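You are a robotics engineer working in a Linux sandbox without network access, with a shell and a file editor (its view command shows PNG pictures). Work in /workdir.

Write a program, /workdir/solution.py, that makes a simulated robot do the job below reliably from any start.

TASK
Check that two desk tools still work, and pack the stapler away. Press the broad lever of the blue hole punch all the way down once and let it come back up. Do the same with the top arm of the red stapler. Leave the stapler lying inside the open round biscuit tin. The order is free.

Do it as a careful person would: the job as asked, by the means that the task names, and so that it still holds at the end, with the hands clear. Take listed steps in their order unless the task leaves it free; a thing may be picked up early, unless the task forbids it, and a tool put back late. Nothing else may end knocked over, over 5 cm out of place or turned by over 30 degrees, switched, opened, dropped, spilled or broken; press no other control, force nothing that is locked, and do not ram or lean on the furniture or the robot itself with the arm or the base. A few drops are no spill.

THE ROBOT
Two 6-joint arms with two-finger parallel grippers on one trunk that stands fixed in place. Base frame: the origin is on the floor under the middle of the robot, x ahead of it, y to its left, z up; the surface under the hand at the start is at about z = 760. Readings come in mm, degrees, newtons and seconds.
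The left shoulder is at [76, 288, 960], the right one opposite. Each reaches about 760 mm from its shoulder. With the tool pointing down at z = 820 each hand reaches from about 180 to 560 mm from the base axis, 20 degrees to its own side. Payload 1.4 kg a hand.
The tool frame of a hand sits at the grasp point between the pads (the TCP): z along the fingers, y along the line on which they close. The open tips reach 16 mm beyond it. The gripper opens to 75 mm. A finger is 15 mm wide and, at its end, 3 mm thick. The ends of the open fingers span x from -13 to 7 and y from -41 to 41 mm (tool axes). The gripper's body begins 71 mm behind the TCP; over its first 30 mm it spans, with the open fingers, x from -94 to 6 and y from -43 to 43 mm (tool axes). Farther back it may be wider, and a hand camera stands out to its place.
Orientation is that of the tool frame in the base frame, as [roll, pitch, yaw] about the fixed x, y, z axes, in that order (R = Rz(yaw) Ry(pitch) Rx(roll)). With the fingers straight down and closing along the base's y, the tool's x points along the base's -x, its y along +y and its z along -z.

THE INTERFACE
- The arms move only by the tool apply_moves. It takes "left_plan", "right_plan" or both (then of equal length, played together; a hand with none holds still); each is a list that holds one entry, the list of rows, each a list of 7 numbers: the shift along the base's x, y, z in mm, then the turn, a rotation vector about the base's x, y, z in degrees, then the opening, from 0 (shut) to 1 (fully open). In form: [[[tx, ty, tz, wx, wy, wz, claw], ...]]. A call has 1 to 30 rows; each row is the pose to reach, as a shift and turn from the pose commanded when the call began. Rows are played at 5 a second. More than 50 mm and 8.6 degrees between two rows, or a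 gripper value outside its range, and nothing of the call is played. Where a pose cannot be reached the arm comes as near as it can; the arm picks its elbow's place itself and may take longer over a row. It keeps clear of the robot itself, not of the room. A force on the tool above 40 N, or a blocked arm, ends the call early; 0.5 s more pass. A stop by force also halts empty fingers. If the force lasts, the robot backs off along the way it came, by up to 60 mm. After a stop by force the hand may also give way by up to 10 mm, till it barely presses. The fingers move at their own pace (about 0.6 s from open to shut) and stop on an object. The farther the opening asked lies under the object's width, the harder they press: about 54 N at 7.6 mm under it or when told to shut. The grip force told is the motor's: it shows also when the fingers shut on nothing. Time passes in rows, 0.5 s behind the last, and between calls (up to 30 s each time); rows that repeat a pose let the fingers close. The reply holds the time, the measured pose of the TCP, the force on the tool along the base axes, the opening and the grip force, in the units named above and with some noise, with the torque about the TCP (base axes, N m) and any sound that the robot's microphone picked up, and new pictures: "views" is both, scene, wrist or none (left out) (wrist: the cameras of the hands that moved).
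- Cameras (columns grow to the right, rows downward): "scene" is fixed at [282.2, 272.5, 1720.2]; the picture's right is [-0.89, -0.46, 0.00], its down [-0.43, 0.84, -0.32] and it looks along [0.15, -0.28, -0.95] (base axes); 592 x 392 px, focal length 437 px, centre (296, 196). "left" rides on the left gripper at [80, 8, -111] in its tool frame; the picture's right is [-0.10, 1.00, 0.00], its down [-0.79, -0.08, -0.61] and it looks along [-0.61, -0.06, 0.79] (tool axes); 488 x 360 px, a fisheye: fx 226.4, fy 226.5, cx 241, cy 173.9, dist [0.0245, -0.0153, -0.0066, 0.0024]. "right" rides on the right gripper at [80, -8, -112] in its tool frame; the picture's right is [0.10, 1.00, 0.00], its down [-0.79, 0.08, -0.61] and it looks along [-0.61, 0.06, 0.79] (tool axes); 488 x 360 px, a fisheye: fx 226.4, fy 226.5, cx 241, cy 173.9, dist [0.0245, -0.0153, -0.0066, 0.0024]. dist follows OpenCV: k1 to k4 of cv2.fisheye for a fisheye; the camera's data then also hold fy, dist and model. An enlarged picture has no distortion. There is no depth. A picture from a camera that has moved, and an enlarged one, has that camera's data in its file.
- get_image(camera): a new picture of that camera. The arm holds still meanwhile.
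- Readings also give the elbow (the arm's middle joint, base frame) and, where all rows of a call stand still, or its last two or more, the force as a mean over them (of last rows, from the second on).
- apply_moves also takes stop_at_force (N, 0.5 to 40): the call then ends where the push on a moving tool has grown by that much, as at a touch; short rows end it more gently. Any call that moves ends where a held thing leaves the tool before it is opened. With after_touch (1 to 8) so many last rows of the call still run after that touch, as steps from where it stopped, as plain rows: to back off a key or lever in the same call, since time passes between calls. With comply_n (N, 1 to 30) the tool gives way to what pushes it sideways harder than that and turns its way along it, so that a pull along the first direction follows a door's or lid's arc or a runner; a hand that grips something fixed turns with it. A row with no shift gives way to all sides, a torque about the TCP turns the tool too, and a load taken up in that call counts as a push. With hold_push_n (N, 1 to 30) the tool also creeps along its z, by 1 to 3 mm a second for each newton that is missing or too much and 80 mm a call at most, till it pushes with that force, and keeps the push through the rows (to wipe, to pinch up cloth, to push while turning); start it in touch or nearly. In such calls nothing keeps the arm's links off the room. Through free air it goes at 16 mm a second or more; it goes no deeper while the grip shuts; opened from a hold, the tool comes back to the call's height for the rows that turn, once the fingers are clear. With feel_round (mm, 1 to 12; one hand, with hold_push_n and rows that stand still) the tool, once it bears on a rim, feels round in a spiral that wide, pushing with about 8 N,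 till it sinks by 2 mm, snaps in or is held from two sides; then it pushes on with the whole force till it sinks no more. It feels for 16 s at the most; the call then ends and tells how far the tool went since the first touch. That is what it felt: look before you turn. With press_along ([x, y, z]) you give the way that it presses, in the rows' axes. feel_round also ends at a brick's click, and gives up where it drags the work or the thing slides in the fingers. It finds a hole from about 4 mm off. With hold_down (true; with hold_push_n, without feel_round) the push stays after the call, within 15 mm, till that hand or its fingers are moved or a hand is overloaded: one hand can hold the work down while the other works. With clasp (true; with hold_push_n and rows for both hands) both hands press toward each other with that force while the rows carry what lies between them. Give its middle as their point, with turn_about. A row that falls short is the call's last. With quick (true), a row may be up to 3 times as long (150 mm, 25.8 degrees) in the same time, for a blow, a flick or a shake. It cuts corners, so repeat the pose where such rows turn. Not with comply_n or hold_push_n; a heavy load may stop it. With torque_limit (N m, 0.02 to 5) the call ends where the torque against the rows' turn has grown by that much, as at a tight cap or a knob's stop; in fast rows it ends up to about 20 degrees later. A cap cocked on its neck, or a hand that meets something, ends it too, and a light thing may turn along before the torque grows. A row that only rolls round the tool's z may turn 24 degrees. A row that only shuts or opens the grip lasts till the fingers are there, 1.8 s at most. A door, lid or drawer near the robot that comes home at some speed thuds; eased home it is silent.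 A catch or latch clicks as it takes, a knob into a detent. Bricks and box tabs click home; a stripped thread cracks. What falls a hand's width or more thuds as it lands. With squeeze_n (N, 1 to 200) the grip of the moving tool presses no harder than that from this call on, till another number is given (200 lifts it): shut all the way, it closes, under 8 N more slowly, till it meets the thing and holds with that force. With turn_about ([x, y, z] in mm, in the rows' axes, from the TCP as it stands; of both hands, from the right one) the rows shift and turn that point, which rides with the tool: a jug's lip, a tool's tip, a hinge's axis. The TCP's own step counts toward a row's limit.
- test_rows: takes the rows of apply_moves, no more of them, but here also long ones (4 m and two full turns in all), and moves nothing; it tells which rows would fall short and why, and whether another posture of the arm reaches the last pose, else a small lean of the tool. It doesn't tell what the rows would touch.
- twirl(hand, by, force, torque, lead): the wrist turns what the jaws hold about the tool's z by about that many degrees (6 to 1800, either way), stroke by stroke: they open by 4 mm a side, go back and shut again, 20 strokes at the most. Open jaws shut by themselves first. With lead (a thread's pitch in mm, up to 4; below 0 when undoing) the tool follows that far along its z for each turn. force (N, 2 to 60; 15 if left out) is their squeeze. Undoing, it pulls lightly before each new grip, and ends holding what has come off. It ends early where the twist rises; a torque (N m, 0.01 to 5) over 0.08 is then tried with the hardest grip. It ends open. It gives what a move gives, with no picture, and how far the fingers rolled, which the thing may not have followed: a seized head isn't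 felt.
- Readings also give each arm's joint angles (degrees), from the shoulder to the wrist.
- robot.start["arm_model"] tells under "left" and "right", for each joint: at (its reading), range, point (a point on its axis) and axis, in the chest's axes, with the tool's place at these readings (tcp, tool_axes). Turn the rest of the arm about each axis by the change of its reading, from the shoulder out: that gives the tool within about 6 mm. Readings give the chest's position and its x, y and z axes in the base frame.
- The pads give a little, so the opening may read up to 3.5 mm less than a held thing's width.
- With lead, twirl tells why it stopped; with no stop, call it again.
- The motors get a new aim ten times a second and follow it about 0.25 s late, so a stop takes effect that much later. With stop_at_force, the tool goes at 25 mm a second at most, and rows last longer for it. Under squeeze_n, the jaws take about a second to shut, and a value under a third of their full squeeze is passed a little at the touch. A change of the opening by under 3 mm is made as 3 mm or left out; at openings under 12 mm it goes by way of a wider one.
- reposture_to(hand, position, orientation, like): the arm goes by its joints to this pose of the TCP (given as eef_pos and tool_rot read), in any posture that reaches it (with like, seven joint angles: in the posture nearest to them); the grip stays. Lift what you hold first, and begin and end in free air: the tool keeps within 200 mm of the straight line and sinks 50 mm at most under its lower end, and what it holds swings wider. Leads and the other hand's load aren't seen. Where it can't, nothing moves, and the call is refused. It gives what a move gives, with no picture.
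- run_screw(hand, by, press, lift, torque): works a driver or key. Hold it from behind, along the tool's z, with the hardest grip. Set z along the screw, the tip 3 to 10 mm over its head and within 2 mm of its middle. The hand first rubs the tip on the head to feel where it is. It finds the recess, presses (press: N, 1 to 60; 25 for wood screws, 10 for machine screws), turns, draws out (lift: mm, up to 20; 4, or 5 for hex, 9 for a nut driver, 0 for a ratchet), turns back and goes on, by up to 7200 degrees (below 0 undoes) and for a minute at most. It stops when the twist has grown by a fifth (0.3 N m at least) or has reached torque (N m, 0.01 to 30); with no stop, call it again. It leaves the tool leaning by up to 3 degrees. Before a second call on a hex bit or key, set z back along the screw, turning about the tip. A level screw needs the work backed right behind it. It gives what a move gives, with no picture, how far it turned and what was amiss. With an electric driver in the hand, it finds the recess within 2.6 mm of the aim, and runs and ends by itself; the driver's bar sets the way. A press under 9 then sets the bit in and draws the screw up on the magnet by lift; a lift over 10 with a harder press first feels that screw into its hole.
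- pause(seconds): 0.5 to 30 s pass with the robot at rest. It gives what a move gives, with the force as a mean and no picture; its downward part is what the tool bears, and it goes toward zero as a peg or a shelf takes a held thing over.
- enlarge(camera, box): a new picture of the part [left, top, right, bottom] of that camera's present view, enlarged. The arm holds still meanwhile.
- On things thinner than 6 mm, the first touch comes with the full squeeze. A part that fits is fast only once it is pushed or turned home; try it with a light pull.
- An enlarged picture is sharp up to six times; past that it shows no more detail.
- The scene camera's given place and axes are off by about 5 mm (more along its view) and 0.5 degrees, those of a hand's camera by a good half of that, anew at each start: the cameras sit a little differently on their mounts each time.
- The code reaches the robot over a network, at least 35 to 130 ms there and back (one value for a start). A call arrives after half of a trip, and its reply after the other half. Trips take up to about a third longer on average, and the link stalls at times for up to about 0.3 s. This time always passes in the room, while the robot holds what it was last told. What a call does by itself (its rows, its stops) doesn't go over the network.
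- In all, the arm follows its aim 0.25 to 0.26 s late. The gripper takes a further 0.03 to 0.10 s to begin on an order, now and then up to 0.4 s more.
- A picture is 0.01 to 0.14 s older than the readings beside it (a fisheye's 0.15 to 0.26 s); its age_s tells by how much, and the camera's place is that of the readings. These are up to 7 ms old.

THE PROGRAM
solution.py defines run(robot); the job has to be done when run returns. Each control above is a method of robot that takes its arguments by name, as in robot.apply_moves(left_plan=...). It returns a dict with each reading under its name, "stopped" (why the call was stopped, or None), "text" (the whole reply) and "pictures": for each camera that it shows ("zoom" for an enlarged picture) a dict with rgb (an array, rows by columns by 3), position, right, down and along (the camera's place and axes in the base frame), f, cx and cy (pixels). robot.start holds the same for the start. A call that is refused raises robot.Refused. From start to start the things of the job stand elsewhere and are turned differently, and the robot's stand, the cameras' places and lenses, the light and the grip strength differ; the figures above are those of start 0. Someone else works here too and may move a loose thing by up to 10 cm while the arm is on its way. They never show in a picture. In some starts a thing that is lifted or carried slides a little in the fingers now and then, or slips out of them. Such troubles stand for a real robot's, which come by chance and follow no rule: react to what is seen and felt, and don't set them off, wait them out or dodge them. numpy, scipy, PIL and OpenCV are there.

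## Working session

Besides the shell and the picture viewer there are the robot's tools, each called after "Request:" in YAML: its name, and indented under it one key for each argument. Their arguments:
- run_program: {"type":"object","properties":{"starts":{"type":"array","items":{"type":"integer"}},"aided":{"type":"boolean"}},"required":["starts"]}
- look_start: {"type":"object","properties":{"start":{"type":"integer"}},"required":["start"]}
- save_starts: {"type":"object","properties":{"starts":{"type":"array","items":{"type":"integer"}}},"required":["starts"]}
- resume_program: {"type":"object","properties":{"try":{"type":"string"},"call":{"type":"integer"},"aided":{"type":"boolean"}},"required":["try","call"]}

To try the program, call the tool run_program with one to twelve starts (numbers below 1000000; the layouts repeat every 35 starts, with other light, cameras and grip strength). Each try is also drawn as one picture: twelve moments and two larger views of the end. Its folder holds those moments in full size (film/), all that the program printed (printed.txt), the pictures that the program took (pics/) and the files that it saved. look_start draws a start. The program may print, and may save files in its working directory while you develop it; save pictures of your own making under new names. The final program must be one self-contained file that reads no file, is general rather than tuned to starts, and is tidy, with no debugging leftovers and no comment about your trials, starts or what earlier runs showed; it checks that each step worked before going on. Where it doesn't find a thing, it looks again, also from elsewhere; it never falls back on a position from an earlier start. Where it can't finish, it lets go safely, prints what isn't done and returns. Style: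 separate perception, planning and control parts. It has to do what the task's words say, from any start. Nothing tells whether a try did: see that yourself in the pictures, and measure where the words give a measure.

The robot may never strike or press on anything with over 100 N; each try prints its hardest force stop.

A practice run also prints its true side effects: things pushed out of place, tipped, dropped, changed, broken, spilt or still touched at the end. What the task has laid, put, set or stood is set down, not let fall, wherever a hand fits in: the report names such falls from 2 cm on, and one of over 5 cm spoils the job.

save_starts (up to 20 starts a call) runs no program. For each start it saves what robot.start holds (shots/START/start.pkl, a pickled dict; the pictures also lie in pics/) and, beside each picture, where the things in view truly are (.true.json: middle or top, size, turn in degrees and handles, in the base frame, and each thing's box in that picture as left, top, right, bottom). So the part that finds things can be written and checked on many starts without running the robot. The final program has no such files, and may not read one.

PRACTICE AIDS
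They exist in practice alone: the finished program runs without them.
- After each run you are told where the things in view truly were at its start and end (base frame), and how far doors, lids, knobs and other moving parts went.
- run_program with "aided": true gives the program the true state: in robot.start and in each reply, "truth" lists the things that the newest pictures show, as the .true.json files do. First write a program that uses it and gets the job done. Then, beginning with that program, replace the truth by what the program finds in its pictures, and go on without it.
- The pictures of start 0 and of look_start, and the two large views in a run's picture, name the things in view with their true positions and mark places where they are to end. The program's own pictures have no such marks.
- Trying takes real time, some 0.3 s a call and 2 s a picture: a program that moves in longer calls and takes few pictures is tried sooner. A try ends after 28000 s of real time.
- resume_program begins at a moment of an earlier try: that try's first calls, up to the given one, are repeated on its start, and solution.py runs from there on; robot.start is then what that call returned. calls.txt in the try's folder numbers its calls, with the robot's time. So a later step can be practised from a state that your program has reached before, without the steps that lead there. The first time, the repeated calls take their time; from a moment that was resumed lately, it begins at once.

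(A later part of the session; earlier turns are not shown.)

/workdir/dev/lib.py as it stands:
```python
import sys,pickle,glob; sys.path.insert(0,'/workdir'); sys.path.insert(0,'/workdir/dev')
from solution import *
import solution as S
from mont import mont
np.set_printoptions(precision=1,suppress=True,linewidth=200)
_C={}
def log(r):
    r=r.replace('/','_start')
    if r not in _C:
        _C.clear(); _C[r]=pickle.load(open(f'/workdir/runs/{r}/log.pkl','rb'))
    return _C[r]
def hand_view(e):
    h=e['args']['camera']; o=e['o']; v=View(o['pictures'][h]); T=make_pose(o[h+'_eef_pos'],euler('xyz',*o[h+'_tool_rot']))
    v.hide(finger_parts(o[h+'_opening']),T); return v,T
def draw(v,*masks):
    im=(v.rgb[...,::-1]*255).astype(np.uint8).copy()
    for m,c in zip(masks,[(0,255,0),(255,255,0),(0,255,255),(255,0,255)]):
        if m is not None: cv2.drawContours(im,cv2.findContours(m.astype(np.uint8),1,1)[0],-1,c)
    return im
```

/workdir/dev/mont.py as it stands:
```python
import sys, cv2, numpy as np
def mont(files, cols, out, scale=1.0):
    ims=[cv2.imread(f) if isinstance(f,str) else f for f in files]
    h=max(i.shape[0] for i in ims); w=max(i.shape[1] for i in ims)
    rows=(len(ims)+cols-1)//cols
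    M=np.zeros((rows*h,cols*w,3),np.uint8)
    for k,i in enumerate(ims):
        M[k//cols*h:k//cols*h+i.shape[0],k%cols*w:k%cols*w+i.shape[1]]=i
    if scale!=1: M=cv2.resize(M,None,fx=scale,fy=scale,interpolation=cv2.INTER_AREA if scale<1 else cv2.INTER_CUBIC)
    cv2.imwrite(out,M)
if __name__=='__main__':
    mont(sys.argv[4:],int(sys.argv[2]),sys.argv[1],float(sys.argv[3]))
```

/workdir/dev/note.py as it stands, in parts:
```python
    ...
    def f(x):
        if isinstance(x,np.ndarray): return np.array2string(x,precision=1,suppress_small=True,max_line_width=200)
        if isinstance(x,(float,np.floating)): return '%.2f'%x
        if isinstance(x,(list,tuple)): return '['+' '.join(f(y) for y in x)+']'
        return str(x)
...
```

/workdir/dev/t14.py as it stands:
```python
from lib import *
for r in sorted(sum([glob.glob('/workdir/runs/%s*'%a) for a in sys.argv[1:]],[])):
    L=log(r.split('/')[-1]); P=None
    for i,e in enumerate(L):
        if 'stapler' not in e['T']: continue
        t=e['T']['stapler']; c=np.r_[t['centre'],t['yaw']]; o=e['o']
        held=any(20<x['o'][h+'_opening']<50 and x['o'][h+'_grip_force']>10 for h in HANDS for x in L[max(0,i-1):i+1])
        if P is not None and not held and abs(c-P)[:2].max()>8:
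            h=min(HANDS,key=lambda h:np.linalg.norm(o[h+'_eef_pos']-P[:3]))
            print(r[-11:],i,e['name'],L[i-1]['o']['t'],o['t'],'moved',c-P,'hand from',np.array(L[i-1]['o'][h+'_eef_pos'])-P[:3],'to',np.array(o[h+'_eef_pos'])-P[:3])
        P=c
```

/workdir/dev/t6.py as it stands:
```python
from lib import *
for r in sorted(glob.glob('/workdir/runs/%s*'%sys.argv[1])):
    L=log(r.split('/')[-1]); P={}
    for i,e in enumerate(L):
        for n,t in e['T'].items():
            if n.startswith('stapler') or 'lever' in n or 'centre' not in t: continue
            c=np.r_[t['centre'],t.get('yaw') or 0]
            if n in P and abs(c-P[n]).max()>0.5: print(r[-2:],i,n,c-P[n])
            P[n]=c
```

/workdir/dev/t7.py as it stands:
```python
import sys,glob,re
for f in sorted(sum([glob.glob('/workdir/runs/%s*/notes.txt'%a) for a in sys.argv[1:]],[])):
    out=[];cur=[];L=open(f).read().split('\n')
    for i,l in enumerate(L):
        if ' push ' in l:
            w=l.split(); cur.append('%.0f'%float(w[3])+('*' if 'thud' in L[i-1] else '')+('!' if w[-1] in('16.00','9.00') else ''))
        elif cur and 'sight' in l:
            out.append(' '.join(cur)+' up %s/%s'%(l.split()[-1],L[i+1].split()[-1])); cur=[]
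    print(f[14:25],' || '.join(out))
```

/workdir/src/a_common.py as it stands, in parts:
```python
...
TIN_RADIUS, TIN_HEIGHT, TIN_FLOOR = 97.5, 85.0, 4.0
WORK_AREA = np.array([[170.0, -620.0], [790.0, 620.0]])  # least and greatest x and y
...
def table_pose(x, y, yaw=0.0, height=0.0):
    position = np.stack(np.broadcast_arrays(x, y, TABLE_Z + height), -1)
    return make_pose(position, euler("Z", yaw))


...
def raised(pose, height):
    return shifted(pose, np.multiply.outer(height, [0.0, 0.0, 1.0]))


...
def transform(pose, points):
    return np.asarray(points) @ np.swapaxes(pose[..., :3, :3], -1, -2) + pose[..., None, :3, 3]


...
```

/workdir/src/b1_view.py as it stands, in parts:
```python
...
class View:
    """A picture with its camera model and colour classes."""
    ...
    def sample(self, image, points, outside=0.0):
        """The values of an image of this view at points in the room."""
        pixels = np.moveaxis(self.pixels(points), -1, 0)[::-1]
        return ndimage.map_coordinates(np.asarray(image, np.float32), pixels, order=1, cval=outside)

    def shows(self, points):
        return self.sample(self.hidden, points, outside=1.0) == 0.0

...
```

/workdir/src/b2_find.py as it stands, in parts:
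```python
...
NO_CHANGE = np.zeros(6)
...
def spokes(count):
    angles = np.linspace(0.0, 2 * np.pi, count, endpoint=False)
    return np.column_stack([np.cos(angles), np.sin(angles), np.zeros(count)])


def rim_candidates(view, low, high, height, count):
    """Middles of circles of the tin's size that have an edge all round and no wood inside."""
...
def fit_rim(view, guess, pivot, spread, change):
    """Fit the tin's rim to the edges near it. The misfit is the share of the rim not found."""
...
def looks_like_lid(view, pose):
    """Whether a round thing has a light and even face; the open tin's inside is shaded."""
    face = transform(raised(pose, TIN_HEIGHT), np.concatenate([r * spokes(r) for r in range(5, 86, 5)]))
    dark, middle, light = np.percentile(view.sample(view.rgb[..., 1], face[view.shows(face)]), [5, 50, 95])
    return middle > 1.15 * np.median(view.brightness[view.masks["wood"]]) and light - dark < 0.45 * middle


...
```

Request:
run_program:
  starts: [75,77,78,79,80,81,82,83,84,85,86,87]
  aided: true

```text
start 75: the program ran to its end; ended at 215 s after 166 calls; force stops 0; side effects: none; picture: runs/018_start75/film.png
truly, at the start (base frame, mm): hole punch lever middle [480.0, -50.0, 818.0], turned to -0.0 degrees (shut 0.0, open 16.0); stapler arm middle [528.0, -253.0, 801.0], turned to -0.0 degrees (shut 0.0, open 9.0); stapler middle [527.0, -252.0, 776.0], turned -30.0 degrees; biscuit tin middle [472.0, 172.0, 802.0], turned 81.0 degrees; lid middle [470.0, 430.0, 777.0], turned -90.0 degrees; glue pot middle [705.0, 335.0, 783.0], turned -90.0 degrees; bone folder middle [705.0, 152.0, 763.0], turned -78.0 degrees; hole punch middle [490.0, -50.0, 779.0], turned -90.0 degrees; sponge middle [715.0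, 480.0, 775.0]; foil sheet middle [824.0, 314.0, 761.0], its own corners [[776.0, 390.0, 761.0], [773.0, 240.0, 760.0], [873.0, 239.0, 760.0], [876.0, 388.0, 761.0]], 100% lying open
truly, at the end (base frame, mm): hole punch lever middle [480.0, -50.0, 818.0], turned to -0.0 degrees (shut 0.0, open 16.0); stapler arm middle [474.0, 175.0, 805.0], turned to -0.0 degrees (shut 0.0, open 9.0); stapler middle [473.0, 174.0, 780.0], turned 50.0 degrees; biscuit tin middle [472.0, 172.0, 802.0], turned 81.0 degrees; lid middle [470.0, 430.0, 777.0], turned -90.0 degrees; ruler middle [680.0, -610.0, 761.0], turned -88.0 degrees
truly, parts that move: hole punch lever turns from 0 (shut) to 16 (open) degrees: -0 at the start, -0 to 16 on the way, -0 at the end; stapler arm turns from 0 (shut) to 9 (open) degrees: -0 at the start, -0 to 9 on the way, -0 at the end
Setback: the right arm stopped: stopped in row 8 (right hand): the held thing left the tool; the commanded pose is now the measured one.
Setback: the stapler is not where it was.
Done.

start 77: the program ran to its end; ended at 215 s after 164 calls; force stops 0; side effects: none; picture: runs/018_start77/film.png
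truly, at the start (base frame, mm): hole punch lever middle [480.0, 0.0, 818.0], turned to -0.0 degrees (shut 0.0, open 16.0); stapler arm middle [546.0, -188.0, 801.0], turned to -0.0 degrees (shut 0.0, open 9.0); stapler middle [545.0, -189.0, 776.0], turned 32.0 degrees; biscuit tin middle [438.0, 200.0, 802.0], turned -9.0 degrees; lid middle [470.0, 480.0, 777.0], turned -90.0 degrees; hole punch middle [490.0, 0.0, 779.0], turned -90.0 degrees; glue pot middle [705.0, 385.0, 783.0], turned -90.0 degrees; bone folder middle [704.0, 202.0, 763.0], turned -78.0 degrees; grey board middle [695.0, -155.0, 761.0], turned -4.0 degrees; ruler middle [680.0, -560.0, 761.0], turned -88.0 degrees; sponge middle [715.0, 530.0, 775.0]; eraser middle [680.0, 10.0, 766.0], turned -65.0 degrees; iron weight middle [828.0, -288.0, 799.0], turned -90.0 degrees; foil sheet middle [824.0, 365.0, 761.0], its own corners [[776.0, 440.0, 761.0], [773.0, 291.0, 760.0], [873.0, 289.0, 760.0], [875.0, 439.0, 761.0]], 100% lying open; pencil middle [735.0, 25.0, 764.0], turned -96.0 degrees
truly, at the end (base frame, mm): hole punch lever middle [480.0, 0.0, 818.0], turned to -0.0 degrees (shut 0.0, open 16.0); stapler arm middle [445.0, 201.0, 805.0], turned to -0.0 degrees (shut 0.0, open 9.0); stapler middle [446.0, 200.0, 780.0], turned 170.0 degrees; biscuit tin middle [438.0, 200.0, 802.0], turned -9.0 degrees; lid middle [470.0, 480.0, 777.0], turned -90.0 degrees; ruler middle [680.0, -560.0, 761.0], turned -88.0 degrees
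truly, parts that move: hole punch lever turns from 0 (shut) to 16 (open) degrees: -0 at the start, -0 to 16 on the way, -0 at the end; stapler arm turns from 0 (shut) to 9 (open) degrees: -0 at the start, -0 to 9 on the way, -0 at the end; third signature turns from 0 (shut) to 175 (open) degrees: -0 at the start, -0 to -0 on the way, -0 at the end; fourth signature turns from 0 (shut) to 175 (open) degrees: -0 at the start, -0 to -0 on the way, -0 at the end
Done.

start 78: the program ran to its end; ended at 205 s after 161 calls; force stops 0; side effects: none; picture: runs/018_start78/film.png
truly, at the start (base frame, mm): hole punch lever middle [480.0, -50.0, 818.0], turned to -0.0 degrees (shut 0.0, open 16.0); stapler arm middle [418.0, -270.0, 801.0], turned to -0.0 degrees (shut 0.0, open 9.0); stapler middle [417.0, -271.0, 776.0], turned 50.0 degrees; biscuit tin middle [454.0, 191.0, 802.0], turned 163.0 degrees; lid middle [470.0, 430.0, 777.0], turned -90.0 degrees; hole punch middle [490.0, -50.0, 779.0], turned -90.0 degrees; glue pot middle [705.0, 335.0, 783.0], turned -90.0 degrees; grey board middle [695.0, -205.0, 761.0], turned -4.0 degrees; bone folder middle [704.0, 152.0, 763.0], turned -78.0 degrees; sponge middle [715.0, 480.0, 775.0]; eraser middle [680.0, -40.0, 766.0], turned -65.0 degrees; ruler middle [680.0, -610.0, 761.0], turned -88.0 degrees; iron weight middle [828.0, -338.0, 799.0], turned -90.0 degrees; foil sheet middle [824.0, 315.0, 761.0], its own corners [[776.0, 390.0, 761.0], [773.0, 241.0, 760.0], [873.0, 239.0, 760.0], [875.0, 389.0, 761.0]], 100% lying open
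truly, at the end (base frame, mm): hole punch lever middle [480.0, -50.0, 818.0], turned to -0.0 degrees (shut 0.0, open 16.0); stapler arm middle [458.0, 197.0, 805.0], turned to -0.0 degrees (shut 0.0, open 9.0); stapler middle [457.0, 196.0, 780.0], turned 52.0 degrees; biscuit tin middle [454.0, 191.0, 802.0], turned 163.0 degrees; lid middle [470.0, 430.0, 777.0], turned -90.0 degrees
truly, parts that move: hole punch lever turns from 0 (shut) to 16 (open) degrees: -0 at the start, -0 to 16 on the way, -0 at the end; stapler arm turns from 0 (shut) to 9 (open) degrees: -0 at the start, -0 to 9 on the way, -0 at the end
Setback: the stapler has slid down in the fingers.
Done.

start 79: the program ran to its end; ended at 204 s after 157 calls; force stops 0; side effects: none; picture: runs/018_start79/film.png
truly, at the start (base frame, mm): hole punch lever middle [480.0, -50.0, 818.0], turned to -0.0 degrees (shut 0.0, open 16.0); stapler arm middle [398.0, -259.0, 801.0], turned to -0.0 degrees (shut 0.0, open 9.0); stapler middle [397.0, -260.0, 776.0], turned 63.0 degrees; biscuit tin middle [414.0, 217.0, 802.0], turned -91.0 degrees; lid middle [470.0, 430.0, 777.0], turned -90.0 degrees; hole punch middle [490.0, -50.0, 779.0], turned -90.0 degrees; glue pot middle [705.0, 335.0, 783.0], turned -90.0 degrees; grey board middle [695.0, -205.0, 761.0], turned -4.0 degrees; bone folder middle [704.0, 152.0, 763.0], turned -78.0 degrees; sponge middle [715.0, 480.0, 775.0]; eraser middle [680.0, -40.0, 766.0], turned -65.0 degrees; ruler middle [680.0, -610.0, 761.0], turned -88.0 degrees; foil sheet middle [824.0, 315.0, 761.0], its own corners [[776.0, 390.0, 761.0], [773.0, 241.0, 760.0], [873.0, 239.0, 760.0], [875.0, 389.0, 761.0]], 100% lying open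; iron weight middle [828.0, -338.0, 799.0], turned -90.0 degrees
truly, at the end (base frame, mm): hole punch lever middle [480.0, -50.0, 818.0], turned to -0.0 degrees (shut 0.0, open 16.0); stapler arm middle [416.0, 217.0, 805.0], turned to -0.0 degrees (shut 0.0, open 9.0); stapler middle [418.0, 217.0, 780.0], turned 170.0 degrees; biscuit tin middle [414.0, 217.0, 802.0], turned -91.0 degrees; lid middle [470.0, 430.0, 777.0], turned -90.0 degrees
truly, parts that move: hole punch lever turns from 0 (shut) to 16 (open) degrees: -0 at the start, -0 to 16 on the way, -0 at the end; stapler arm turns from 0 (shut) to 9 (open) degrees: -0 at the start, -0 to 9 on the way, -0 at the end
Done.

start 80: the program ran to its end; ended at 202 s after 159 calls; force stops 0; side effects: none; picture: runs/018_start80/film.png
truly, at the start (base frame, mm): hole punch lever middle [480.0, 0.0, 818.0], turned to -0.0 degrees (shut 0.0, open 16.0); stapler arm middle [546.0, -143.0, 801.0], turned to -0.0 degrees (shut 0.0, open 9.0); stapler middle [545.0, -144.0, 776.0], turned 57.0 degrees; biscuit tin middle [474.0, 208.0, 802.0], turned -35.0 degrees; lid middle [470.0, 480.0, 777.0], turned -90.0 degrees; hole punch middle [490.0, 0.0, 779.0], turned -90.0 degrees; glue pot middle [705.0, 385.0, 783.0], turned -90.0 degrees; bone folder middle [704.0, 202.0, 763.0], turned -78.0 degrees; grey board middle [695.0, -155.0, 761.0], turned -4.0 degrees; ruler middle [680.0, -560.0, 761.0], turned -88.0 degrees; sponge middle [715.0, 530.0, 775.0]; eraser middle [680.0, 10.0, 766.0], turned -65.0 degrees; iron weight middle [828.0, -288.0, 799.0], turned -90.0 degrees; pencil middle [735.0, 25.0, 764.0], turned -96.0 degrees; foil sheet middle [824.0, 365.0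, 761.0], its own corners [[776.0, 440.0, 761.0], [773.0, 291.0, 760.0], [873.0, 289.0, 760.0], [875.0, 439.0, 761.0]], 100% lying open
truly, at the end (base frame, mm): hole punch lever middle [480.0, 0.0, 818.0], turned to -0.0 degrees (shut 0.0, open 16.0); stapler arm middle [475.0, 213.0, 805.0], turned to -0.0 degrees (shut 0.0, open 9.0); stapler middle [476.0, 213.0, 780.0], turned 170.0 degrees; biscuit tin middle [474.0, 208.0, 802.0], turned -35.0 degrees; lid middle [470.0, 480.0, 777.0], turned -90.0 degrees; ruler middle [680.0, -560.0, 761.0], turned -88.0 degrees
truly, parts that move: hole punch lever turns from 0 (shut) to 16 (open) degrees: -0 at the start, -0 to 16 on the way, -0 at the end; stapler arm turns from 0 (shut) to 9 (open) degrees: -0 at the start, -0 to 9 on the way, -0 at the end; third signature turns from 0 (shut) to 175 (open) degrees: -0 at the start, -0 to -0 on the way, -0 at the end; fifth signature turns from 0 (shut) to 175 (open) degrees: -0 at the start, -0 to -0 on the way, -0 at the end; fourth signature turns from 0 (shut) to 175 (open) degrees: -0 at the start, -0 to -0 on the way, -0 at the end; second signature turns from 0 (shut) to 175 (open) degrees: -0 at the start, -0 to -0 on the way, -0 at the end
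Done.

start 81: the program ran to its end; ended at 198 s after 151 calls; force stops 0; side effects: none; picture: runs/018_start81/film.png
truly, at the start (base frame, mm): hole punch lever middle [430.0, -50.0, 818.0], turned to -0.0 degrees (shut 0.0, open 16.0); stapler arm middle [411.0, -281.0, 801.0], turned to -0.0 degrees (shut 0.0, open 9.0); stapler middle [412.0, -282.0, 776.0], turned 113.0 degrees; biscuit tin middle [427.0, 151.0, 802.0], turned -174.0 degrees; lid middle [420.0, 430.0, 777.0], turned -90.0 degrees; hole punch middle [440.0, -50.0, 779.0], turned -90.0 degrees; glue pot middle [655.0, 335.0, 783.0], turned -90.0 degrees
truly, at the end (base frame, mm): hole punch lever middle [430.0, -50.0, 818.0], turned to -0.0 degrees (shut 0.0, open 16.0); stapler arm middle [428.0, 157.0, 805.0], turned to -0.0 degrees (shut 0.0, open 9.0); stapler middle [428.0, 158.0, 780.0], turned -130.0 degrees; biscuit tin middle [427.0, 151.0, 802.0], turned -174.0 degrees; lid middle [420.0, 430.0, 777.0], turned -90.0 degrees; ruler middle [630.0, -610.0, 761.0], turned -88.0 degrees; sponge middle [665.0, 480.0, 775.0]; cotton rag middle [646.0, 624.0, 770.0], its own corners [[684.0, 668.0, 761.0], [737.0, 604.0, 761.0], [581.0, 543.0, 761.0], [607.0, 651.0, 765.0]], 64% lying open; glue pot middle [655.0, 335.0, 783.0], turned -90.0 degrees
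truly, parts that move: hole punch lever turns from 0 (shut) to 16 (open) degrees: -0 at the start, -0 to 16 on the way, -0 at the end; stapler arm turns from 0 (shut) to 9 (open) degrees: -0 at the start, -0 to 9 on the way, -0 at the end
Setback: the stapler is not where it was.
Done.

start 82: the program ran to its end; ended at 192 s after 145 calls; force stops 0; side effects: none; picture: runs/018_start82/film.png
truly, at the start (base frame, mm): hole punch lever middle [430.0, -50.0, 818.0], turned to -0.0 degrees (shut 0.0, open 16.0); stapler arm middle [389.0, -247.0, 801.0], turned to -0.0 degrees (shut 0.0, open 9.0); stapler middle [389.0, -246.0, 776.0], turned -91.0 degrees; biscuit tin middle [423.0, 166.0, 802.0], turned 173.0 degrees; lid middle [420.0, 430.0, 777.0], turned -90.0 degrees; hole punch middle [440.0, -50.0, 779.0], turned -90.0 degrees; glue pot middle [655.0, 335.0, 783.0], turned -90.0 degrees
truly, at the end (base frame, mm): hole punch lever middle [430.0, -50.0, 818.0], turned to -0.0 degrees (shut 0.0, open 16.0); stapler arm middle [423.0, 171.0, 805.0], turned to -0.0 degrees (shut 0.0, open 9.0); stapler middle [422.0, 170.0, 780.0], turned 51.0 degrees; biscuit tin middle [423.0, 166.0, 802.0], turned 173.0 degrees; lid middle [420.0, 430.0, 777.0], turned -90.0 degrees; ruler middle [630.0, -610.0, 761.0], turned -88.0 degrees; cotton rag middle [646.0, 624.0, 770.0], its own corners [[684.0, 668.0, 761.0], [737.0, 604.0, 761.0], [581.0, 543.0, 761.0], [607.0, 651.0, 765.0]], 64% lying open; glue pot middle [655.0, 335.0, 783.0], turned -90.0 degrees
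truly, parts that move: hole punch lever turns from 0 (shut) to 16 (open) degrees: -0 at the start, -0 to 16 on the way, -0 at the end; stapler arm turns from 0 (shut) to 9 (open) degrees: -0 at the start, -0 to 9 on the way, -0 at the end
Setback: the stapler is not where it was.
Done.

start 83: the program ran to its end; ended at 203 s after 163 calls; force stops 0; side effects: none; picture: runs/018_start83/film.png
truly, at the start (base frame, mm): hole punch lever middle [480.0, -100.0, 818.0], turned to -0.0 degrees (shut 0.0, open 16.0); stapler arm middle [443.0, -307.0, 801.0], turned to -0.0 degrees (shut 0.0, open 9.0); stapler middle [442.0, -306.0, 776.0], turned -32.0 degrees; biscuit tin middle [543.0, 102.0, 802.0], turned -82.0 degrees; lid middle [470.0, 380.0, 777.0], turned -90.0 degrees; hole punch middle [490.0, -100.0, 779.0], turned -90.0 degrees
truly, at the end (base frame, mm): hole punch lever middle [480.0, -100.0, 818.0], turned to -0.0 degrees (shut 0.0, open 16.0); stapler arm middle [545.0, 105.0, 805.0], turned to -0.0 degrees (shut 0.0, open 9.0); stapler middle [546.0, 105.0, 780.0], turned 160.0 degrees; biscuit tin middle [543.0, 102.0, 802.0], turned -82.0 degrees; lid middle [470.0, 380.0, 777.0], turned -90.0 degrees
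truly, parts that move: hole punch lever turns from 0 (shut) to 16 (open) degrees: -0 at the start, -0 to 16 on the way, -0 at the end; stapler arm turns from 0 (shut) to 9 (open) degrees: -0 at the start, -0 to 9 on the way, -0 at the end; front board turns from 90 (shut) to 0 (open) degrees: 0 at the start, 0 to 0 on the way, 0 at the end; cover spine turns from 90 (shut) to 0 (open) degrees: -0 at the start, -0 to -0 on the way, -0 at the end
Done.

start 84: the program ran to its end; ended at 154 s after 116 calls; force stops 0; side effects: none; picture: runs/018_start84/film.png
truly, at the start (base frame, mm): hole punch lever middle [480.0, -100.0, 818.0], turned to -0.0 degrees (shut 0.0, open 16.0); stapler arm middle [517.0, -268.0, 801.0], turned to -0.0 degrees (shut 0.0, open 9.0); stapler middle [517.0, -269.0, 776.0], turned 95.0 degrees; biscuit tin middle [430.0, 98.0, 802.0], turned 3.0 degrees; lid middle [470.0, 380.0, 777.0], turned -90.0 degrees; hole punch middle [490.0, -100.0, 779.0], turned -90.0 degrees
truly, at the end (base frame, mm): hole punch lever middle [480.0, -100.0, 818.0], turned to -0.0 degrees (shut 0.0, open 16.0); stapler arm middle [429.0, 101.0, 805.0], turned to -0.0 degrees (shut 0.0, open 9.0); stapler middle [428.0, 100.0, 780.0], turned 49.0 degrees; biscuit tin middle [430.0, 98.0, 802.0], turned 3.0 degrees; lid middle [470.0, 380.0, 777.0], turned -90.0 degrees
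truly, parts that move: hole punch lever turns from 0 (shut) to 16 (open) degrees: -0 at the start, -0 to 16 on the way, -0 at the end; stapler arm turns from 0 (shut) to 9 (open) degrees: -0 at the start, -0 to 9 on the way, -0 at the end
Done.

start 85: the program ran to its end; ended at 216 s after 168 calls; force stops 0; side effects: none; picture: runs/018_start85/film.png
truly, at the start (base frame, mm): hole punch lever middle [530.0, -50.0, 818.0], turned to -0.0 degrees (shut 0.0, open 16.0); stapler arm middle [541.0, -200.0, 801.0], turned to -0.0 degrees (shut 0.0, open 9.0); stapler middle [540.0, -201.0, 776.0], turned 32.0 degrees; biscuit tin middle [521.0, 162.0, 802.0], turned -167.0 degrees; lid middle [520.0, 430.0, 777.0], turned -90.0 degrees; hole punch middle [540.0, -50.0, 779.0], turned -90.0 degrees; grey board middle [745.0, -205.0, 761.0], turned -4.0 degrees; glue pot middle [755.0, 335.0, 783.0], turned -90.0 degrees; bone folder middle [754.0, 152.0, 763.0], turned -78.0 degrees; sponge middle [765.0, 480.0, 775.0]; eraser middle [730.0, -40.0, 766.0], turned -65.0 degrees
truly, at the end (base frame, mm): hole punch lever middle [530.0, -50.0, 818.0], turned to -0.0 degrees (shut 0.0, open 16.0); stapler arm middle [523.0, 159.0, 805.0], turned to -0.0 degrees (shut 0.0, open 9.0); stapler middle [524.0, 159.0, 780.0], turned 160.0 degrees; biscuit tin middle [521.0, 162.0, 802.0], turned -167.0 degrees; lid middle [520.0, 430.0, 777.0], turned -90.0 degrees
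truly, parts that move: hole punch lever turns from 0 (shut) to 16 (open) degrees: -0 at the start, -0 to 16 on the way, -0 at the end; stapler arm turns from 0 (shut) to 9 (open) degrees: -0 at the start, -0 to 9 on the way, -0 at the end
Done.

start 86: the program ran to its end; ended at 238 s after 180 calls; force stops 0; side effects: none; picture: runs/018_start86/film.png
truly, at the start (base frame, mm): hole punch lever middle [480.0, -50.0, 818.0], turned to -0.0 degrees (shut 0.0, open 16.0); stapler arm middle [494.0, -245.0, 801.0], turned to -0.0 degrees (shut 0.0, open 9.0); stapler middle [494.0, -244.0, 776.0], turned -74.0 degrees; biscuit tin middle [454.0, 203.0, 802.0], turned -82.0 degrees; lid middle [470.0, 430.0, 777.0], turned -90.0 degrees; hole punch middle [490.0, -50.0, 779.0], turned -90.0 degrees; glue pot middle [705.0, 335.0, 783.0], turned -90.0 degrees; grey board middle [695.0, -205.0, 761.0], turned -4.0 degrees; bone folder middle [704.0, 152.0, 763.0], turned -78.0 degrees; sponge middle [715.0, 480.0, 775.0]; eraser middle [680.0, -40.0, 766.0], turned -65.0 degrees; ruler middle [680.0, -610.0, 761.0], turned -88.0 degrees; iron weight middle [828.0, -338.0, 799.0], turned -90.0 degrees; foil sheet middle [824.0, 315.0, 761.0], its own corners [[776.0, 390.0, 761.0], [773.0, 241.0, 760.0], [873.0, 239.0, 760.0], [875.0, 389.0, 761.0]], 100% lying open
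truly, at the end (base frame, mm): hole punch lever middle [480.0, -50.0, 818.0], turned to -0.0 degrees (shut 0.0, open 16.0); stapler arm middle [461.0, 202.0, 805.0], turned to -0.0 degrees (shut 0.0, open 9.0); stapler middle [462.0, 202.0, 780.0], turned 169.0 degrees; biscuit tin middle [454.0, 203.0, 802.0], turned -82.0 degrees; lid middle [470.0, 430.0, 777.0], turned -90.0 degrees
truly, parts that move: hole punch lever turns from 0 (shut) to 16 (open) degrees: -0 at the start, -0 to 16 on the way, -0 at the end; stapler arm turns from 0 (shut) to 9 (open) degrees: -0 at the start, -0 to 9 on the way, -0 at the end
Setback: the stapler is not where it was.
Done.

start 87: the program ran to its end; ended at 211 s after 164 calls; force stops 0; side effects: none; picture: runs/018_start87/film.png
truly, at the start (base frame, mm): hole punch lever middle [480.0, -50.0, 818.0], turned to -0.0 degrees (shut 0.0, open 16.0); stapler arm middle [588.0, -207.0, 801.0], turned to -0.0 degrees (shut 0.0, open 9.0); stapler middle [588.0, -206.0, 776.0], turned -102.0 degrees; biscuit tin middle [496.0, 189.0, 802.0], turned 80.0 degrees; lid middle [470.0, 430.0, 777.0], turned -90.0 degrees; hole punch middle [490.0, -50.0, 779.0], turned -90.0 degrees; glue pot middle [705.0, 335.0, 783.0], turned -90.0 degrees; grey board middle [695.0, -205.0, 761.0], turned -4.0 degrees; bone folder middle [704.0, 152.0, 763.0], turned -78.0 degrees; sponge middle [715.0, 480.0, 775.0]; eraser middle [680.0, -40.0, 766.0], turned -65.0 degrees; ruler middle [680.0, -610.0, 761.0], turned -88.0 degrees; iron weight middle [828.0, -338.0, 799.0], turned -90.0 degrees; foil sheet middle [824.0, 315.0, 761.0], its own corners [[776.0, 390.0, 761.0], [773.0, 241.0, 760.0], [873.0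, 239.0, 760.0], [875.0, 389.0, 761.0]], 100% lying open
truly, at the end (base frame, mm): hole punch lever middle [480.0, -50.0, 818.0], turned to -0.0 degrees (shut 0.0, open 16.0); stapler arm middle [501.0, 189.0, 805.0], turned to -0.0 degrees (shut 0.0, open 9.0); stapler middle [499.0, 190.0, 780.0], turned -12.0 degrees; biscuit tin middle [496.0, 189.0, 802.0], turned 80.0 degrees; lid middle [470.0, 430.0, 777.0], turned -90.0 degrees
truly, parts that move: hole punch lever turns from 0 (shut) to 16 (open) degrees: -0 at the start, -0 to 16 on the way, -0 at the end; stapler arm turns from 0 (shut) to 9 (open) degrees: -0 at the start, -0 to 9 on the way, -0 at the end; fifth signature turns from 0 (shut) to 175 (open) degrees: -0 at the start, -0 to -0 on the way, -0 at the end; third signature turns from 0 (shut) to 175 (open) degrees: -0 at the start, -0 to -0 on the way, -0 at the end; fourth signature turns from 0 (shut) to 175 (open) degrees: -0 at the start, -0 to -0 on the way, -0 at the end; second signature turns from 0 (shut) to 175 (open) degrees: -0 at the start, -0 to -0 on the way, -0 at the end
Done.
```

```bash
cd /workdir/dev && ls ../runs | tail -3 && python3 t14.py 018; python3 t6.py 018 | grep -v foil; python3 t7.py 018; grep -E "SETBACK|TROUBLE|out of reach" ../runs/018*/notes.txt | cut -c9-190
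python3 - <<'E'
import glob,re,numpy as np
for key in ('sight stapler','sight hole punch','sight tin','locate tin'):
    v=[(float(l.split()[-1]),f[-21:-10],l.split()[0]) for f in glob.glob('/workdir/runs/01[58]*/notes.txt') for l in open(f) if key in l]
    print(key,len(v),np.percentile([x[0] for x in v],[50,90,99]).round(2),sorted(v)[-4:])
E
```

```text
018_start85
018_start86
018_start87
018_start75 101 apply_moves 129.8 131.6 moved [-78.  45.   0.   0.] hand from [-36.1  28.4  75.1] to [-21.2  17.8  46.1]
018_start81 46 apply_moves 62.1 63.6 moved [-43.  30.   0.   5.] hand from [ 17.3 -38.2 101.9] to [ 17.1 -40.3  84.7]
018_start82 48 apply_moves 63.9 65.3 moved [  6. -56.   0.   1.] hand from [ 4.  48.9 78.8] to [ 4.8 52.3 69.3]
018_start82 49 apply_moves 65.3 66.5 moved [  2. -20.   0.   0.] hand from [ -1.2 108.3  69.3] to [ -1.6 108.2  66.6]
018_start86 40 apply_moves 52.1 53.5 moved [31. 47.  0. 12.] hand from [-14.5  54.9 102.5] to [-19.5  53.4  78.6]
018_start75 2 9 18 21*! 24! up 0.34/0.93 || 3 9 17 21*! 24! up 0.48/0.97
018_start77 2 9 18 23*! 26! up 0.50/1.05 || -0 6 14 16*! 18! up 0.41/0.89
018_start78 3 11! 19* 22! up 0.36/0.86 || -1 3 11 15! 17! 21! 21! up 0.37/0.79
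018_start79 8 15 21*! 21! up 0.36/0.92 || 0 5 11 16*! 17! up 0.37/0.75
018_start80 4 12 19*! 20! up 0.36/1.19 || -4 1 9 13*! 15! up 0.43/0.88
018_start81 4 12 20 23*! 25! up 0.34/0.98 || -0 4 10 17* 19! up 0.25/0.31
018_start82 3 11 18 21*! 22! up 0.32/0.77 || -1 3 9 15* 18! up 0.37/0.32
018_start83 6 12 20 24*! 26! up 0.33/1.18 || 4 9 16 22*! 24! up 0.53/1.03
018_start84 7 14 23*! 24! up 0.37/1.02 || 6 11 17 21*! 23! up 0.24/0.30
018_start85 -1 6 12 18* 21! up 0.41/1.24 || -4 2 9 13*! 14! up 0.42/0.84
018_start86 -1 5 13 19*! 21! up 0.33/0.94 || 2 8 15 19*! 22! up 0.36/0.79
018_start87 3 12 18 22*! 23! up 0.32/1.11 || 1 8 15 20*! 24! up 0.25/0.69
018_start75/notes.txt: 86 TROUBLE in carry the right arm stopped: stopped in row 8 (right hand): the held thing left the tool; the commanded pose is now the measured one 0.00 [[525.0
018_start75/notes.txt: 87 SETBACK the right arm stopped: stopped in row 8 (right hand): the held thing left the tool; the commanded pose is now the measured one
018_start75/notes.txt:103 SETBACK the stapler is not where it was
018_start78/notes.txt: 85 TROUBLE in carry the stapler has slid down in the fingers 35.20 [[420.00 -267.00 777.00] 52.00 1 [760.00 793.00]]
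018_start78/notes.txt: 96 SETBACK the stapler has slid down in the fingers
018_start81/notes.txt: 49 SETBACK the stapler is not where it was
018_start81/notes.txt:140    [call 140 t=181.5] None [right hand out of reach, approached as far as the arm can: row 1 (row 1: the arm can't take that pose from this posture; short b
018_start82/notes.txt: 51 SETBACK the stapler is not where it was
018_start86/notes.txt: 42 SETBACK the stapler is not where it was
sight stapler 405 [0.42 0.88 1.28] [(1.29, '018_start85', '125'), (1.98, '018_start82', '51'), (2.12, '018_start86', '42'), (2.37, '018_start81', '49')]
sight hole punch 100 [0.37 1.05 1.26] [(1.24, '018_start85', '32'), (1.25, '015_start48', '29'), (1.26, '015_start50', '30'), (1.26, '015_start53', '29')]
sight tin 60 [0.53 0.59 0.62] [(0.6, '018_start75', '141'), (0.6, '018_start77', '147'), (0.61, '015_start54', '134'), (0.64, '018_start85', '141')]
locate tin 105 [0.23 0.43 0.6 ] [(0.6, '018_start81', '37'), (0.6, '018_start81', '5'), (0.6, '018_start81', '54'), (0.6, '018_start81', '86')]
```

```bash
cd /workdir/dev && cat t7.py; grep -E "push|thud" ../runs/018_start78/notes.txt | cut -c1-140; grep -E "locate tin|survey" ../runs/018_start81/notes.txt; cat > t21.py <<'E'
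from lib import *
L=log('018/81'); e=[e for e in L if e['name']=='get_image' and e['args']['camera']=='scene'][0]
v=View(e['o']['pictures']['scene']); im=draw(v)
spread = np.array([10.0, 10.0, 10.0, .5,.5, 0.1])
for x,y,_ in rim_candidates(v,*WORK_AREA,TIN_HEIGHT,5):
    g=table_pose(x,y); s=fit_rim(v,g,raised(g,TIN_HEIGHT),spread,NO_CHANGE)
    face = transform(raised(s.pose, TIN_HEIGHT), np.concatenate([r * spokes(r) for r in range(5, 86, 5)]))
    print(x,y,s.misfit,looks_like_lid(v,s.pose),np.percentile(v.sample(v.rgb[..., 1], face[v.shows(face)]), [5, 50, 95]).round(2).tolist(),np.median(v.brightness[v.masks["wood"]]))
cv2.imwrite('m1.png',cv2.resize(im,None,fx=2,fy=2))
E
python3 t21.py
```

```text
import sys,glob,re
for f in sorted(sum([glob.glob('/workdir/runs/%s*/notes.txt'%a) for a in sys.argv[1:]],[])):
    out=[];cur=[];L=open(f).read().split('\n')
    for i,l in enumerate(L):
        if ' push ' in l:
            w=l.split(); cur.append('%.0f'%float(w[3])+('*' if 'thud' in L[i-1] else '')+('!' if w[-1] in('16.00','9.00') else ''))
        elif cur and 'sight' in l:
            out.append(' '.join(cur)+' up %s/%s'%(l.split()[-1],L[i+1].split()[-1])); cur=[]
    print(f[14:25],' || '.join(out))
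 20   push 6.00 2.74 [-2.9 -0.5  5.6] [-2.  -0.1] [-0.1  0.9 -0. ] 3.30
 21   push 10.50 10.64 [1.4 1.9 8.7] [-5.  -0.5] [-0.2  1.6 -0.2] 9.00
 22    [call 22 t=27.5] None [heard: thud]
 22   push 15.00 19.44 [-0.9 -0.2 12.7] [-8.3 -0.2] [-0.4  1.3 -0. ] 15.50
 23   push 19.50 21.74 [-2.5 -0.6 19.6] [-8.8 -0.8] [-0.3  0.7  0. ] 16.00
 47   push 6.00 -0.93 [-1.9 -0.3  5.7] [-2.   0.6] [ 0.   0.5 -0.3] 1.20
 48   push 10.50 3.27 [-1.5 -1.4  8.1] [-2.7 -0.2] [-0.2  0.8 -0.4] 3.20
 49   push 15.00 10.57 [ 0.8 -0.2 11.4] [-3.8 -1.8] [-0.5  1.1 -0.4] 6.70
 50   push 19.50 15.47 [-2.7 -0.2 17.3] [-4.9 -3. ] [-0.7  0.9 -0.4] 9.00
 51   push 24.00 17.27 [-1.2  0.4 25. ] [-7.4 -3.5] [-0.7  1.1 -0.5] 9.00
 52   push 28.50 20.87 [-2.3 -0.2 27.6] [-9.  -3.3] [-0.7  1.8 -0.4] 9.00
 53   push 33.00 21.47 [-1.5  0.2 34.1] [-9.1 -3.6] [-0.7  1.9 -0.4] 9.00
  5   locate tin 0.60
  8   locate tin 0.27
  9 survey [[439.9 -52.8 179.5] [ 411.6 -284.9  -66.6] [412.1 142.2   0. ]] True
 37   locate tin 0.60
 40   locate tin 0.28
 41 survey [[439.9 -52.8 179.7] [ 411.6 -285.   -66.6] [412.4 142.6   0. ]] True
 54   locate tin 0.60
 57   locate tin 0.22
 58 survey [[439.9 -52.9 179.6] [ 368.6 -254.6  -62. ] [412.4 142.5   0. ]] True
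 86   locate tin 0.60
 89   locate tin 0.25
 90 survey [[439.9 -52.8 179.7] [ 368.6 -254.6  -62.1] [412.3 142.5   0. ]] True
147   locate tin 0.60
150   locate tin 0.23
151 survey [[439.9 -52.9 179.6] [427.6 156.   49.5] [412.8 142.7   0. ]] True
440.0 385.0 0.4083333333333333 True [0.99, 1.0, 1.0] 0.81743187
440.0 133.0 0.6583333333333333 False [0.41, 0.99, 1.0] 0.81743187
242.0 -83.0 0.8 False [0.15, 0.22, 0.73] 0.81743187
284.0 97.0 0.8166666666666667 False [0.39, 0.49, 0.59] 0.81743187
248.0 112.0 0.8333333333333334 False [0.18, 0.5, 0.59] 0.81743187
```

View /workdir/dev/m1.png

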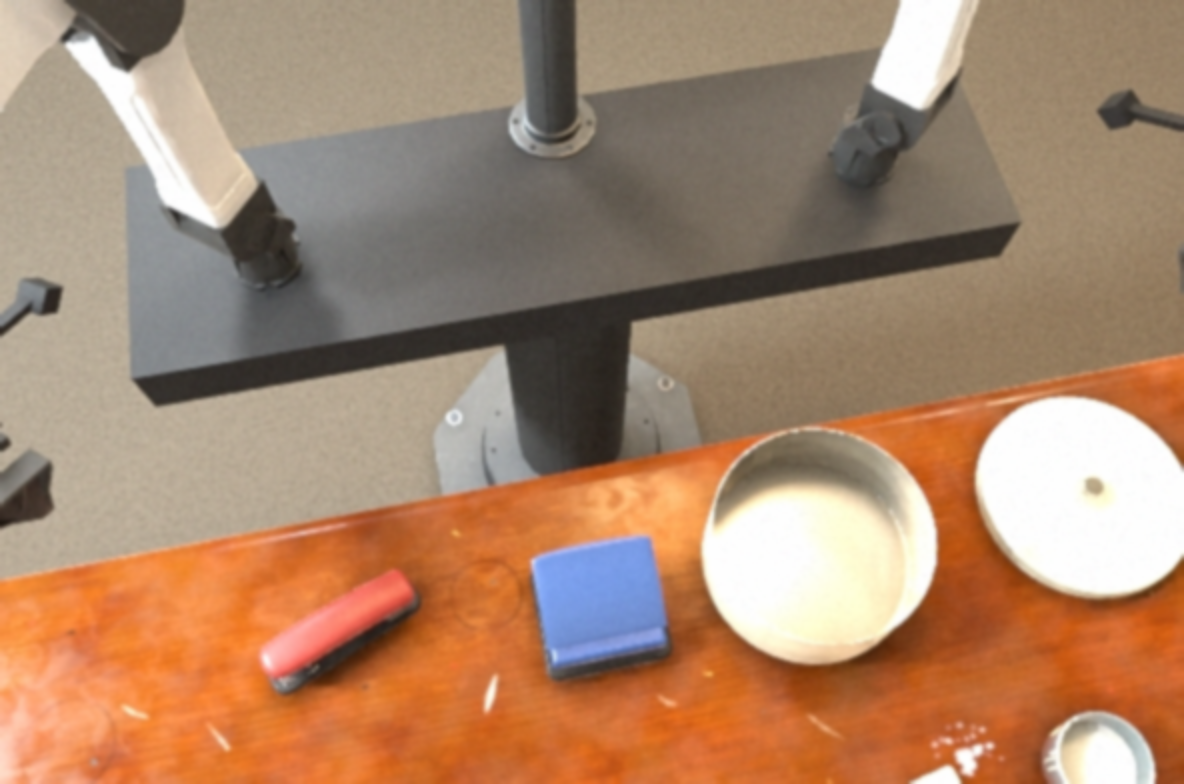

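```bash
cd /workdir && ls shots | sort -n | tr '\n' ' '; ls dev | tr '\n' ' '
```

```text
0 1 2 3 4 5 6 7 8 9 10 11 12 13 14 15 16 17 18 19 base.py bfing.py build.sh bundle.py bundle2.py bundle3.py col.py e1.py e2.py e3.py e4.py ed.py grip.py hook1.py hook2.py hook3.py hook4.py k.py kin.py lib.py lst.py m1.png m2.png m_hole.png m_stap.png mkset.py mont.py note.py o1.txt o2.txt pic.py set1.pkl stiff.py t1.py t10.py t11.py t12.py t13.py t14.py t15.py t16.py t17.py t18.py t19.py t2.py t20.py t21.py t3.py t4.py t5.py t6.py t7.py t8.py t9.py tap.py tips.py v1.py wrap.py 
```

Request:
save_starts:
  starts: [175,176,177,178,179,180,181,182,183,184,185,186,187,188,189,190,191,192,193,194]

```text
shots/175: start.pkl, pics/000_scene.true.json, pics/000_right.true.json, pics/000_left.true.json
shots/176: start.pkl, pics/000_scene.true.json, pics/000_right.true.json, pics/000_left.true.json
shots/177: start.pkl, pics/000_scene.true.json, pics/000_right.true.json, pics/000_left.true.json
shots/178: start.pkl, pics/000_scene.true.json, pics/000_right.true.json, pics/000_left.true.json
shots/179: start.pkl, pics/000_scene.true.json, pics/000_right.true.json, pics/000_left.true.json
shots/180: start.pkl, pics/000_scene.true.json, pics/000_right.true.json, pics/000_left.true.json
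shots/181: start.pkl, pics/000_scene.true.json, pics/000_right.true.json, pics/000_left.true.json
shots/182: start.pkl, pics/000_scene.true.json, pics/000_right.true.json, pics/000_left.true.json
shots/183: start.pkl, pics/000_scene.true.json, pics/000_right.true.json, pics/000_left.true.json
shots/184: start.pkl, pics/000_scene.true.json, pics/000_right.true.json, pics/000_left.true.json
shots/185: start.pkl, pics/000_scene.true.json, pics/000_right.true.json, pics/000_left.true.json
shots/186: start.pkl, pics/000_scene.true.json, pics/000_right.true.json, pics/000_left.true.json
shots/187: start.pkl, pics/000_scene.true.json, pics/000_right.true.json, pics/000_left.true.json
shots/188: start.pkl, pics/000_scene.true.json, pics/000_right.true.json, pics/000_left.true.json
shots/189: start.pkl, pics/000_scene.true.json, pics/000_right.true.json, pics/000_left.true.json
shots/190: start.pkl, pics/000_scene.true.json, pics/000_right.true.json, pics/000_left.true.json
shots/191: start.pkl, pics/000_scene.true.json, pics/000_right.true.json, pics/000_left.true.json
shots/192: start.pkl, pics/000_scene.true.json, pics/000_right.true.json, pics/000_left.true.json
shots/193: start.pkl, pics/000_scene.true.json, pics/000_right.true.json, pics/000_left.true.json
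shots/194: start.pkl, pics/000_scene.true.json, pics/000_right.true.json, pics/000_left.true.json
```

Request:
save_starts:
  starts: [210,211,212,213,214,215,216,217,218,219,220,221,222,223,224,225,226,227,228,229]

```text
shots/210: start.pkl, pics/000_scene.true.json, pics/000_right.true.json, pics/000_left.true.json
shots/211: start.pkl, pics/000_scene.true.json, pics/000_right.true.json, pics/000_left.true.json
shots/212: start.pkl, pics/000_scene.true.json, pics/000_right.true.json, pics/000_left.true.json
shots/213: start.pkl, pics/000_scene.true.json, pics/000_right.true.json, pics/000_left.true.json
shots/214: start.pkl, pics/000_scene.true.json, pics/000_right.true.json, pics/000_left.true.json
shots/215: start.pkl, pics/000_scene.true.json, pics/000_right.true.json, pics/000_left.true.json
shots/216: start.pkl, pics/000_scene.true.json, pics/000_right.true.json, pics/000_left.true.json
shots/217: start.pkl, pics/000_scene.true.json, pics/000_right.true.json, pics/000_left.true.json
shots/218: start.pkl, pics/000_scene.true.json, pics/000_right.true.json, pics/000_left.true.json
shots/219: start.pkl, pics/000_scene.true.json, pics/000_right.true.json, pics/000_left.true.json
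shots/220: start.pkl, pics/000_scene.true.json, pics/000_right.true.json, pics/000_left.true.json
shots/221: start.pkl, pics/000_scene.true.json, pics/000_right.true.json, pics/000_left.true.json
shots/222: start.pkl, pics/000_scene.true.json, pics/000_right.true.json, pics/000_left.true.json
shots/223: start.pkl, pics/000_scene.true.json, pics/000_right.true.json, pics/000_left.true.json
shots/224: start.pkl, pics/000_scene.true.json, pics/000_right.true.json, pics/000_left.true.json
shots/225: start.pkl, pics/000_scene.true.json, pics/000_right.true.json, pics/000_left.true.json
shots/226: start.pkl, pics/000_scene.true.json, pics/000_right.true.json, pics/000_left.true.json
shots/227: start.pkl, pics/000_scene.true.json, pics/000_right.true.json, pics/000_left.true.json
shots/228: start.pkl, pics/000_scene.true.json, pics/000_right.true.json, pics/000_left.true.json
shots/229: start.pkl, pics/000_scene.true.json, pics/000_right.true.json, pics/000_left.true.json
```

Request:
save_starts:
  starts: [245,246,247,248,249,250,251,252,253,254,255,256,257,258,259,260,261,262,263,264]

```text
shots/245: start.pkl, pics/000_scene.true.json, pics/000_right.true.json, pics/000_left.true.json
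shots/246: start.pkl, pics/000_scene.true.json, pics/000_right.true.json, pics/000_left.true.json
shots/247: start.pkl, pics/000_scene.true.json, pics/000_right.true.json, pics/000_left.true.json
shots/248: start.pkl, pics/000_scene.true.json, pics/000_right.true.json, pics/000_left.true.json
shots/249: start.pkl, pics/000_scene.true.json, pics/000_right.true.json, pics/000_left.true.json
shots/250: start.pkl, pics/000_scene.true.json, pics/000_right.true.json, pics/000_left.true.json
shots/251: start.pkl, pics/000_scene.true.json, pics/000_right.true.json, pics/000_left.true.json
shots/252: start.pkl, pics/000_scene.true.json, pics/000_right.true.json, pics/000_left.true.json
shots/253: start.pkl, pics/000_scene.true.json, pics/000_right.true.json, pics/000_left.true.json
shots/254: start.pkl, pics/000_scene.true.json, pics/000_right.true.json, pics/000_left.true.json
shots/255: start.pkl, pics/000_scene.true.json, pics/000_right.true.json, pics/000_left.true.json
shots/256: start.pkl, pics/000_scene.true.json, pics/000_right.true.json, pics/000_left.true.json
shots/257: start.pkl, pics/000_scene.true.json, pics/000_right.true.json, pics/000_left.true.json
shots/258: start.pkl, pics/000_scene.true.json, pics/000_right.true.json, pics/000_left.true.json
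shots/259: start.pkl, pics/000_scene.true.json, pics/000_right.true.json, pics/000_left.true.json
shots/260: start.pkl, pics/000_scene.true.json, pics/000_right.true.json, pics/000_left.true.json
shots/261: start.pkl, pics/000_scene.true.json, pics/000_right.true.json, pics/000_left.true.json
shots/262: start.pkl, pics/000_scene.true.json, pics/000_right.true.json, pics/000_left.true.json
shots/263: start.pkl, pics/000_scene.true.json, pics/000_right.true.json, pics/000_left.true.json
shots/264: start.pkl, pics/000_scene.true.json, pics/000_right.true.json, pics/000_left.true.json
```

Request:
save_starts:
  starts: [280,281,282,283,284,285,286,287,288,289,290,291,292,293,294,295,296,297,298,299]

```text
shots/280: start.pkl, pics/000_scene.true.json, pics/000_right.true.json, pics/000_left.true.json
shots/281: start.pkl, pics/000_scene.true.json, pics/000_right.true.json, pics/000_left.true.json
shots/282: start.pkl, pics/000_scene.true.json, pics/000_right.true.json, pics/000_left.true.json
shots/283: start.pkl, pics/000_scene.true.json, pics/000_right.true.json, pics/000_left.true.json
shots/284: start.pkl, pics/000_scene.true.json, pics/000_right.true.json, pics/000_left.true.json
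shots/285: start.pkl, pics/000_scene.true.json, pics/000_right.true.json, pics/000_left.true.json
shots/286: start.pkl, pics/000_scene.true.json, pics/000_right.true.json, pics/000_left.true.json
shots/287: start.pkl, pics/000_scene.true.json, pics/000_right.true.json, pics/000_left.true.json
shots/288: start.pkl, pics/000_scene.true.json, pics/000_right.true.json, pics/000_left.true.json
shots/289: start.pkl, pics/000_scene.true.json, pics/000_right.true.json, pics/000_left.true.json
shots/290: start.pkl, pics/000_scene.true.json, pics/000_right.true.json, pics/000_left.true.json
shots/291: start.pkl, pics/000_scene.true.json, pics/000_right.true.json, pics/000_left.true.json
shots/292: start.pkl, pics/000_scene.true.json, pics/000_right.true.json, pics/000_left.true.json
shots/293: start.pkl, pics/000_scene.true.json, pics/000_right.true.json, pics/000_left.true.json
shots/294: start.pkl, pics/000_scene.true.json, pics/000_right.true.json, pics/000_left.true.json
shots/295: start.pkl, pics/000_scene.true.json, pics/000_right.true.json, pics/000_left.true.json
shots/296: start.pkl, pics/000_scene.true.json, pics/000_right.true.json, pics/000_left.true.json
shots/297: start.pkl, pics/000_scene.true.json, pics/000_right.true.json, pics/000_left.true.json
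shots/298: start.pkl, pics/000_scene.true.json, pics/000_right.true.json, pics/000_left.true.json
shots/299: start.pkl, pics/000_scene.true.json, pics/000_right.true.json, pics/000_left.true.json
```

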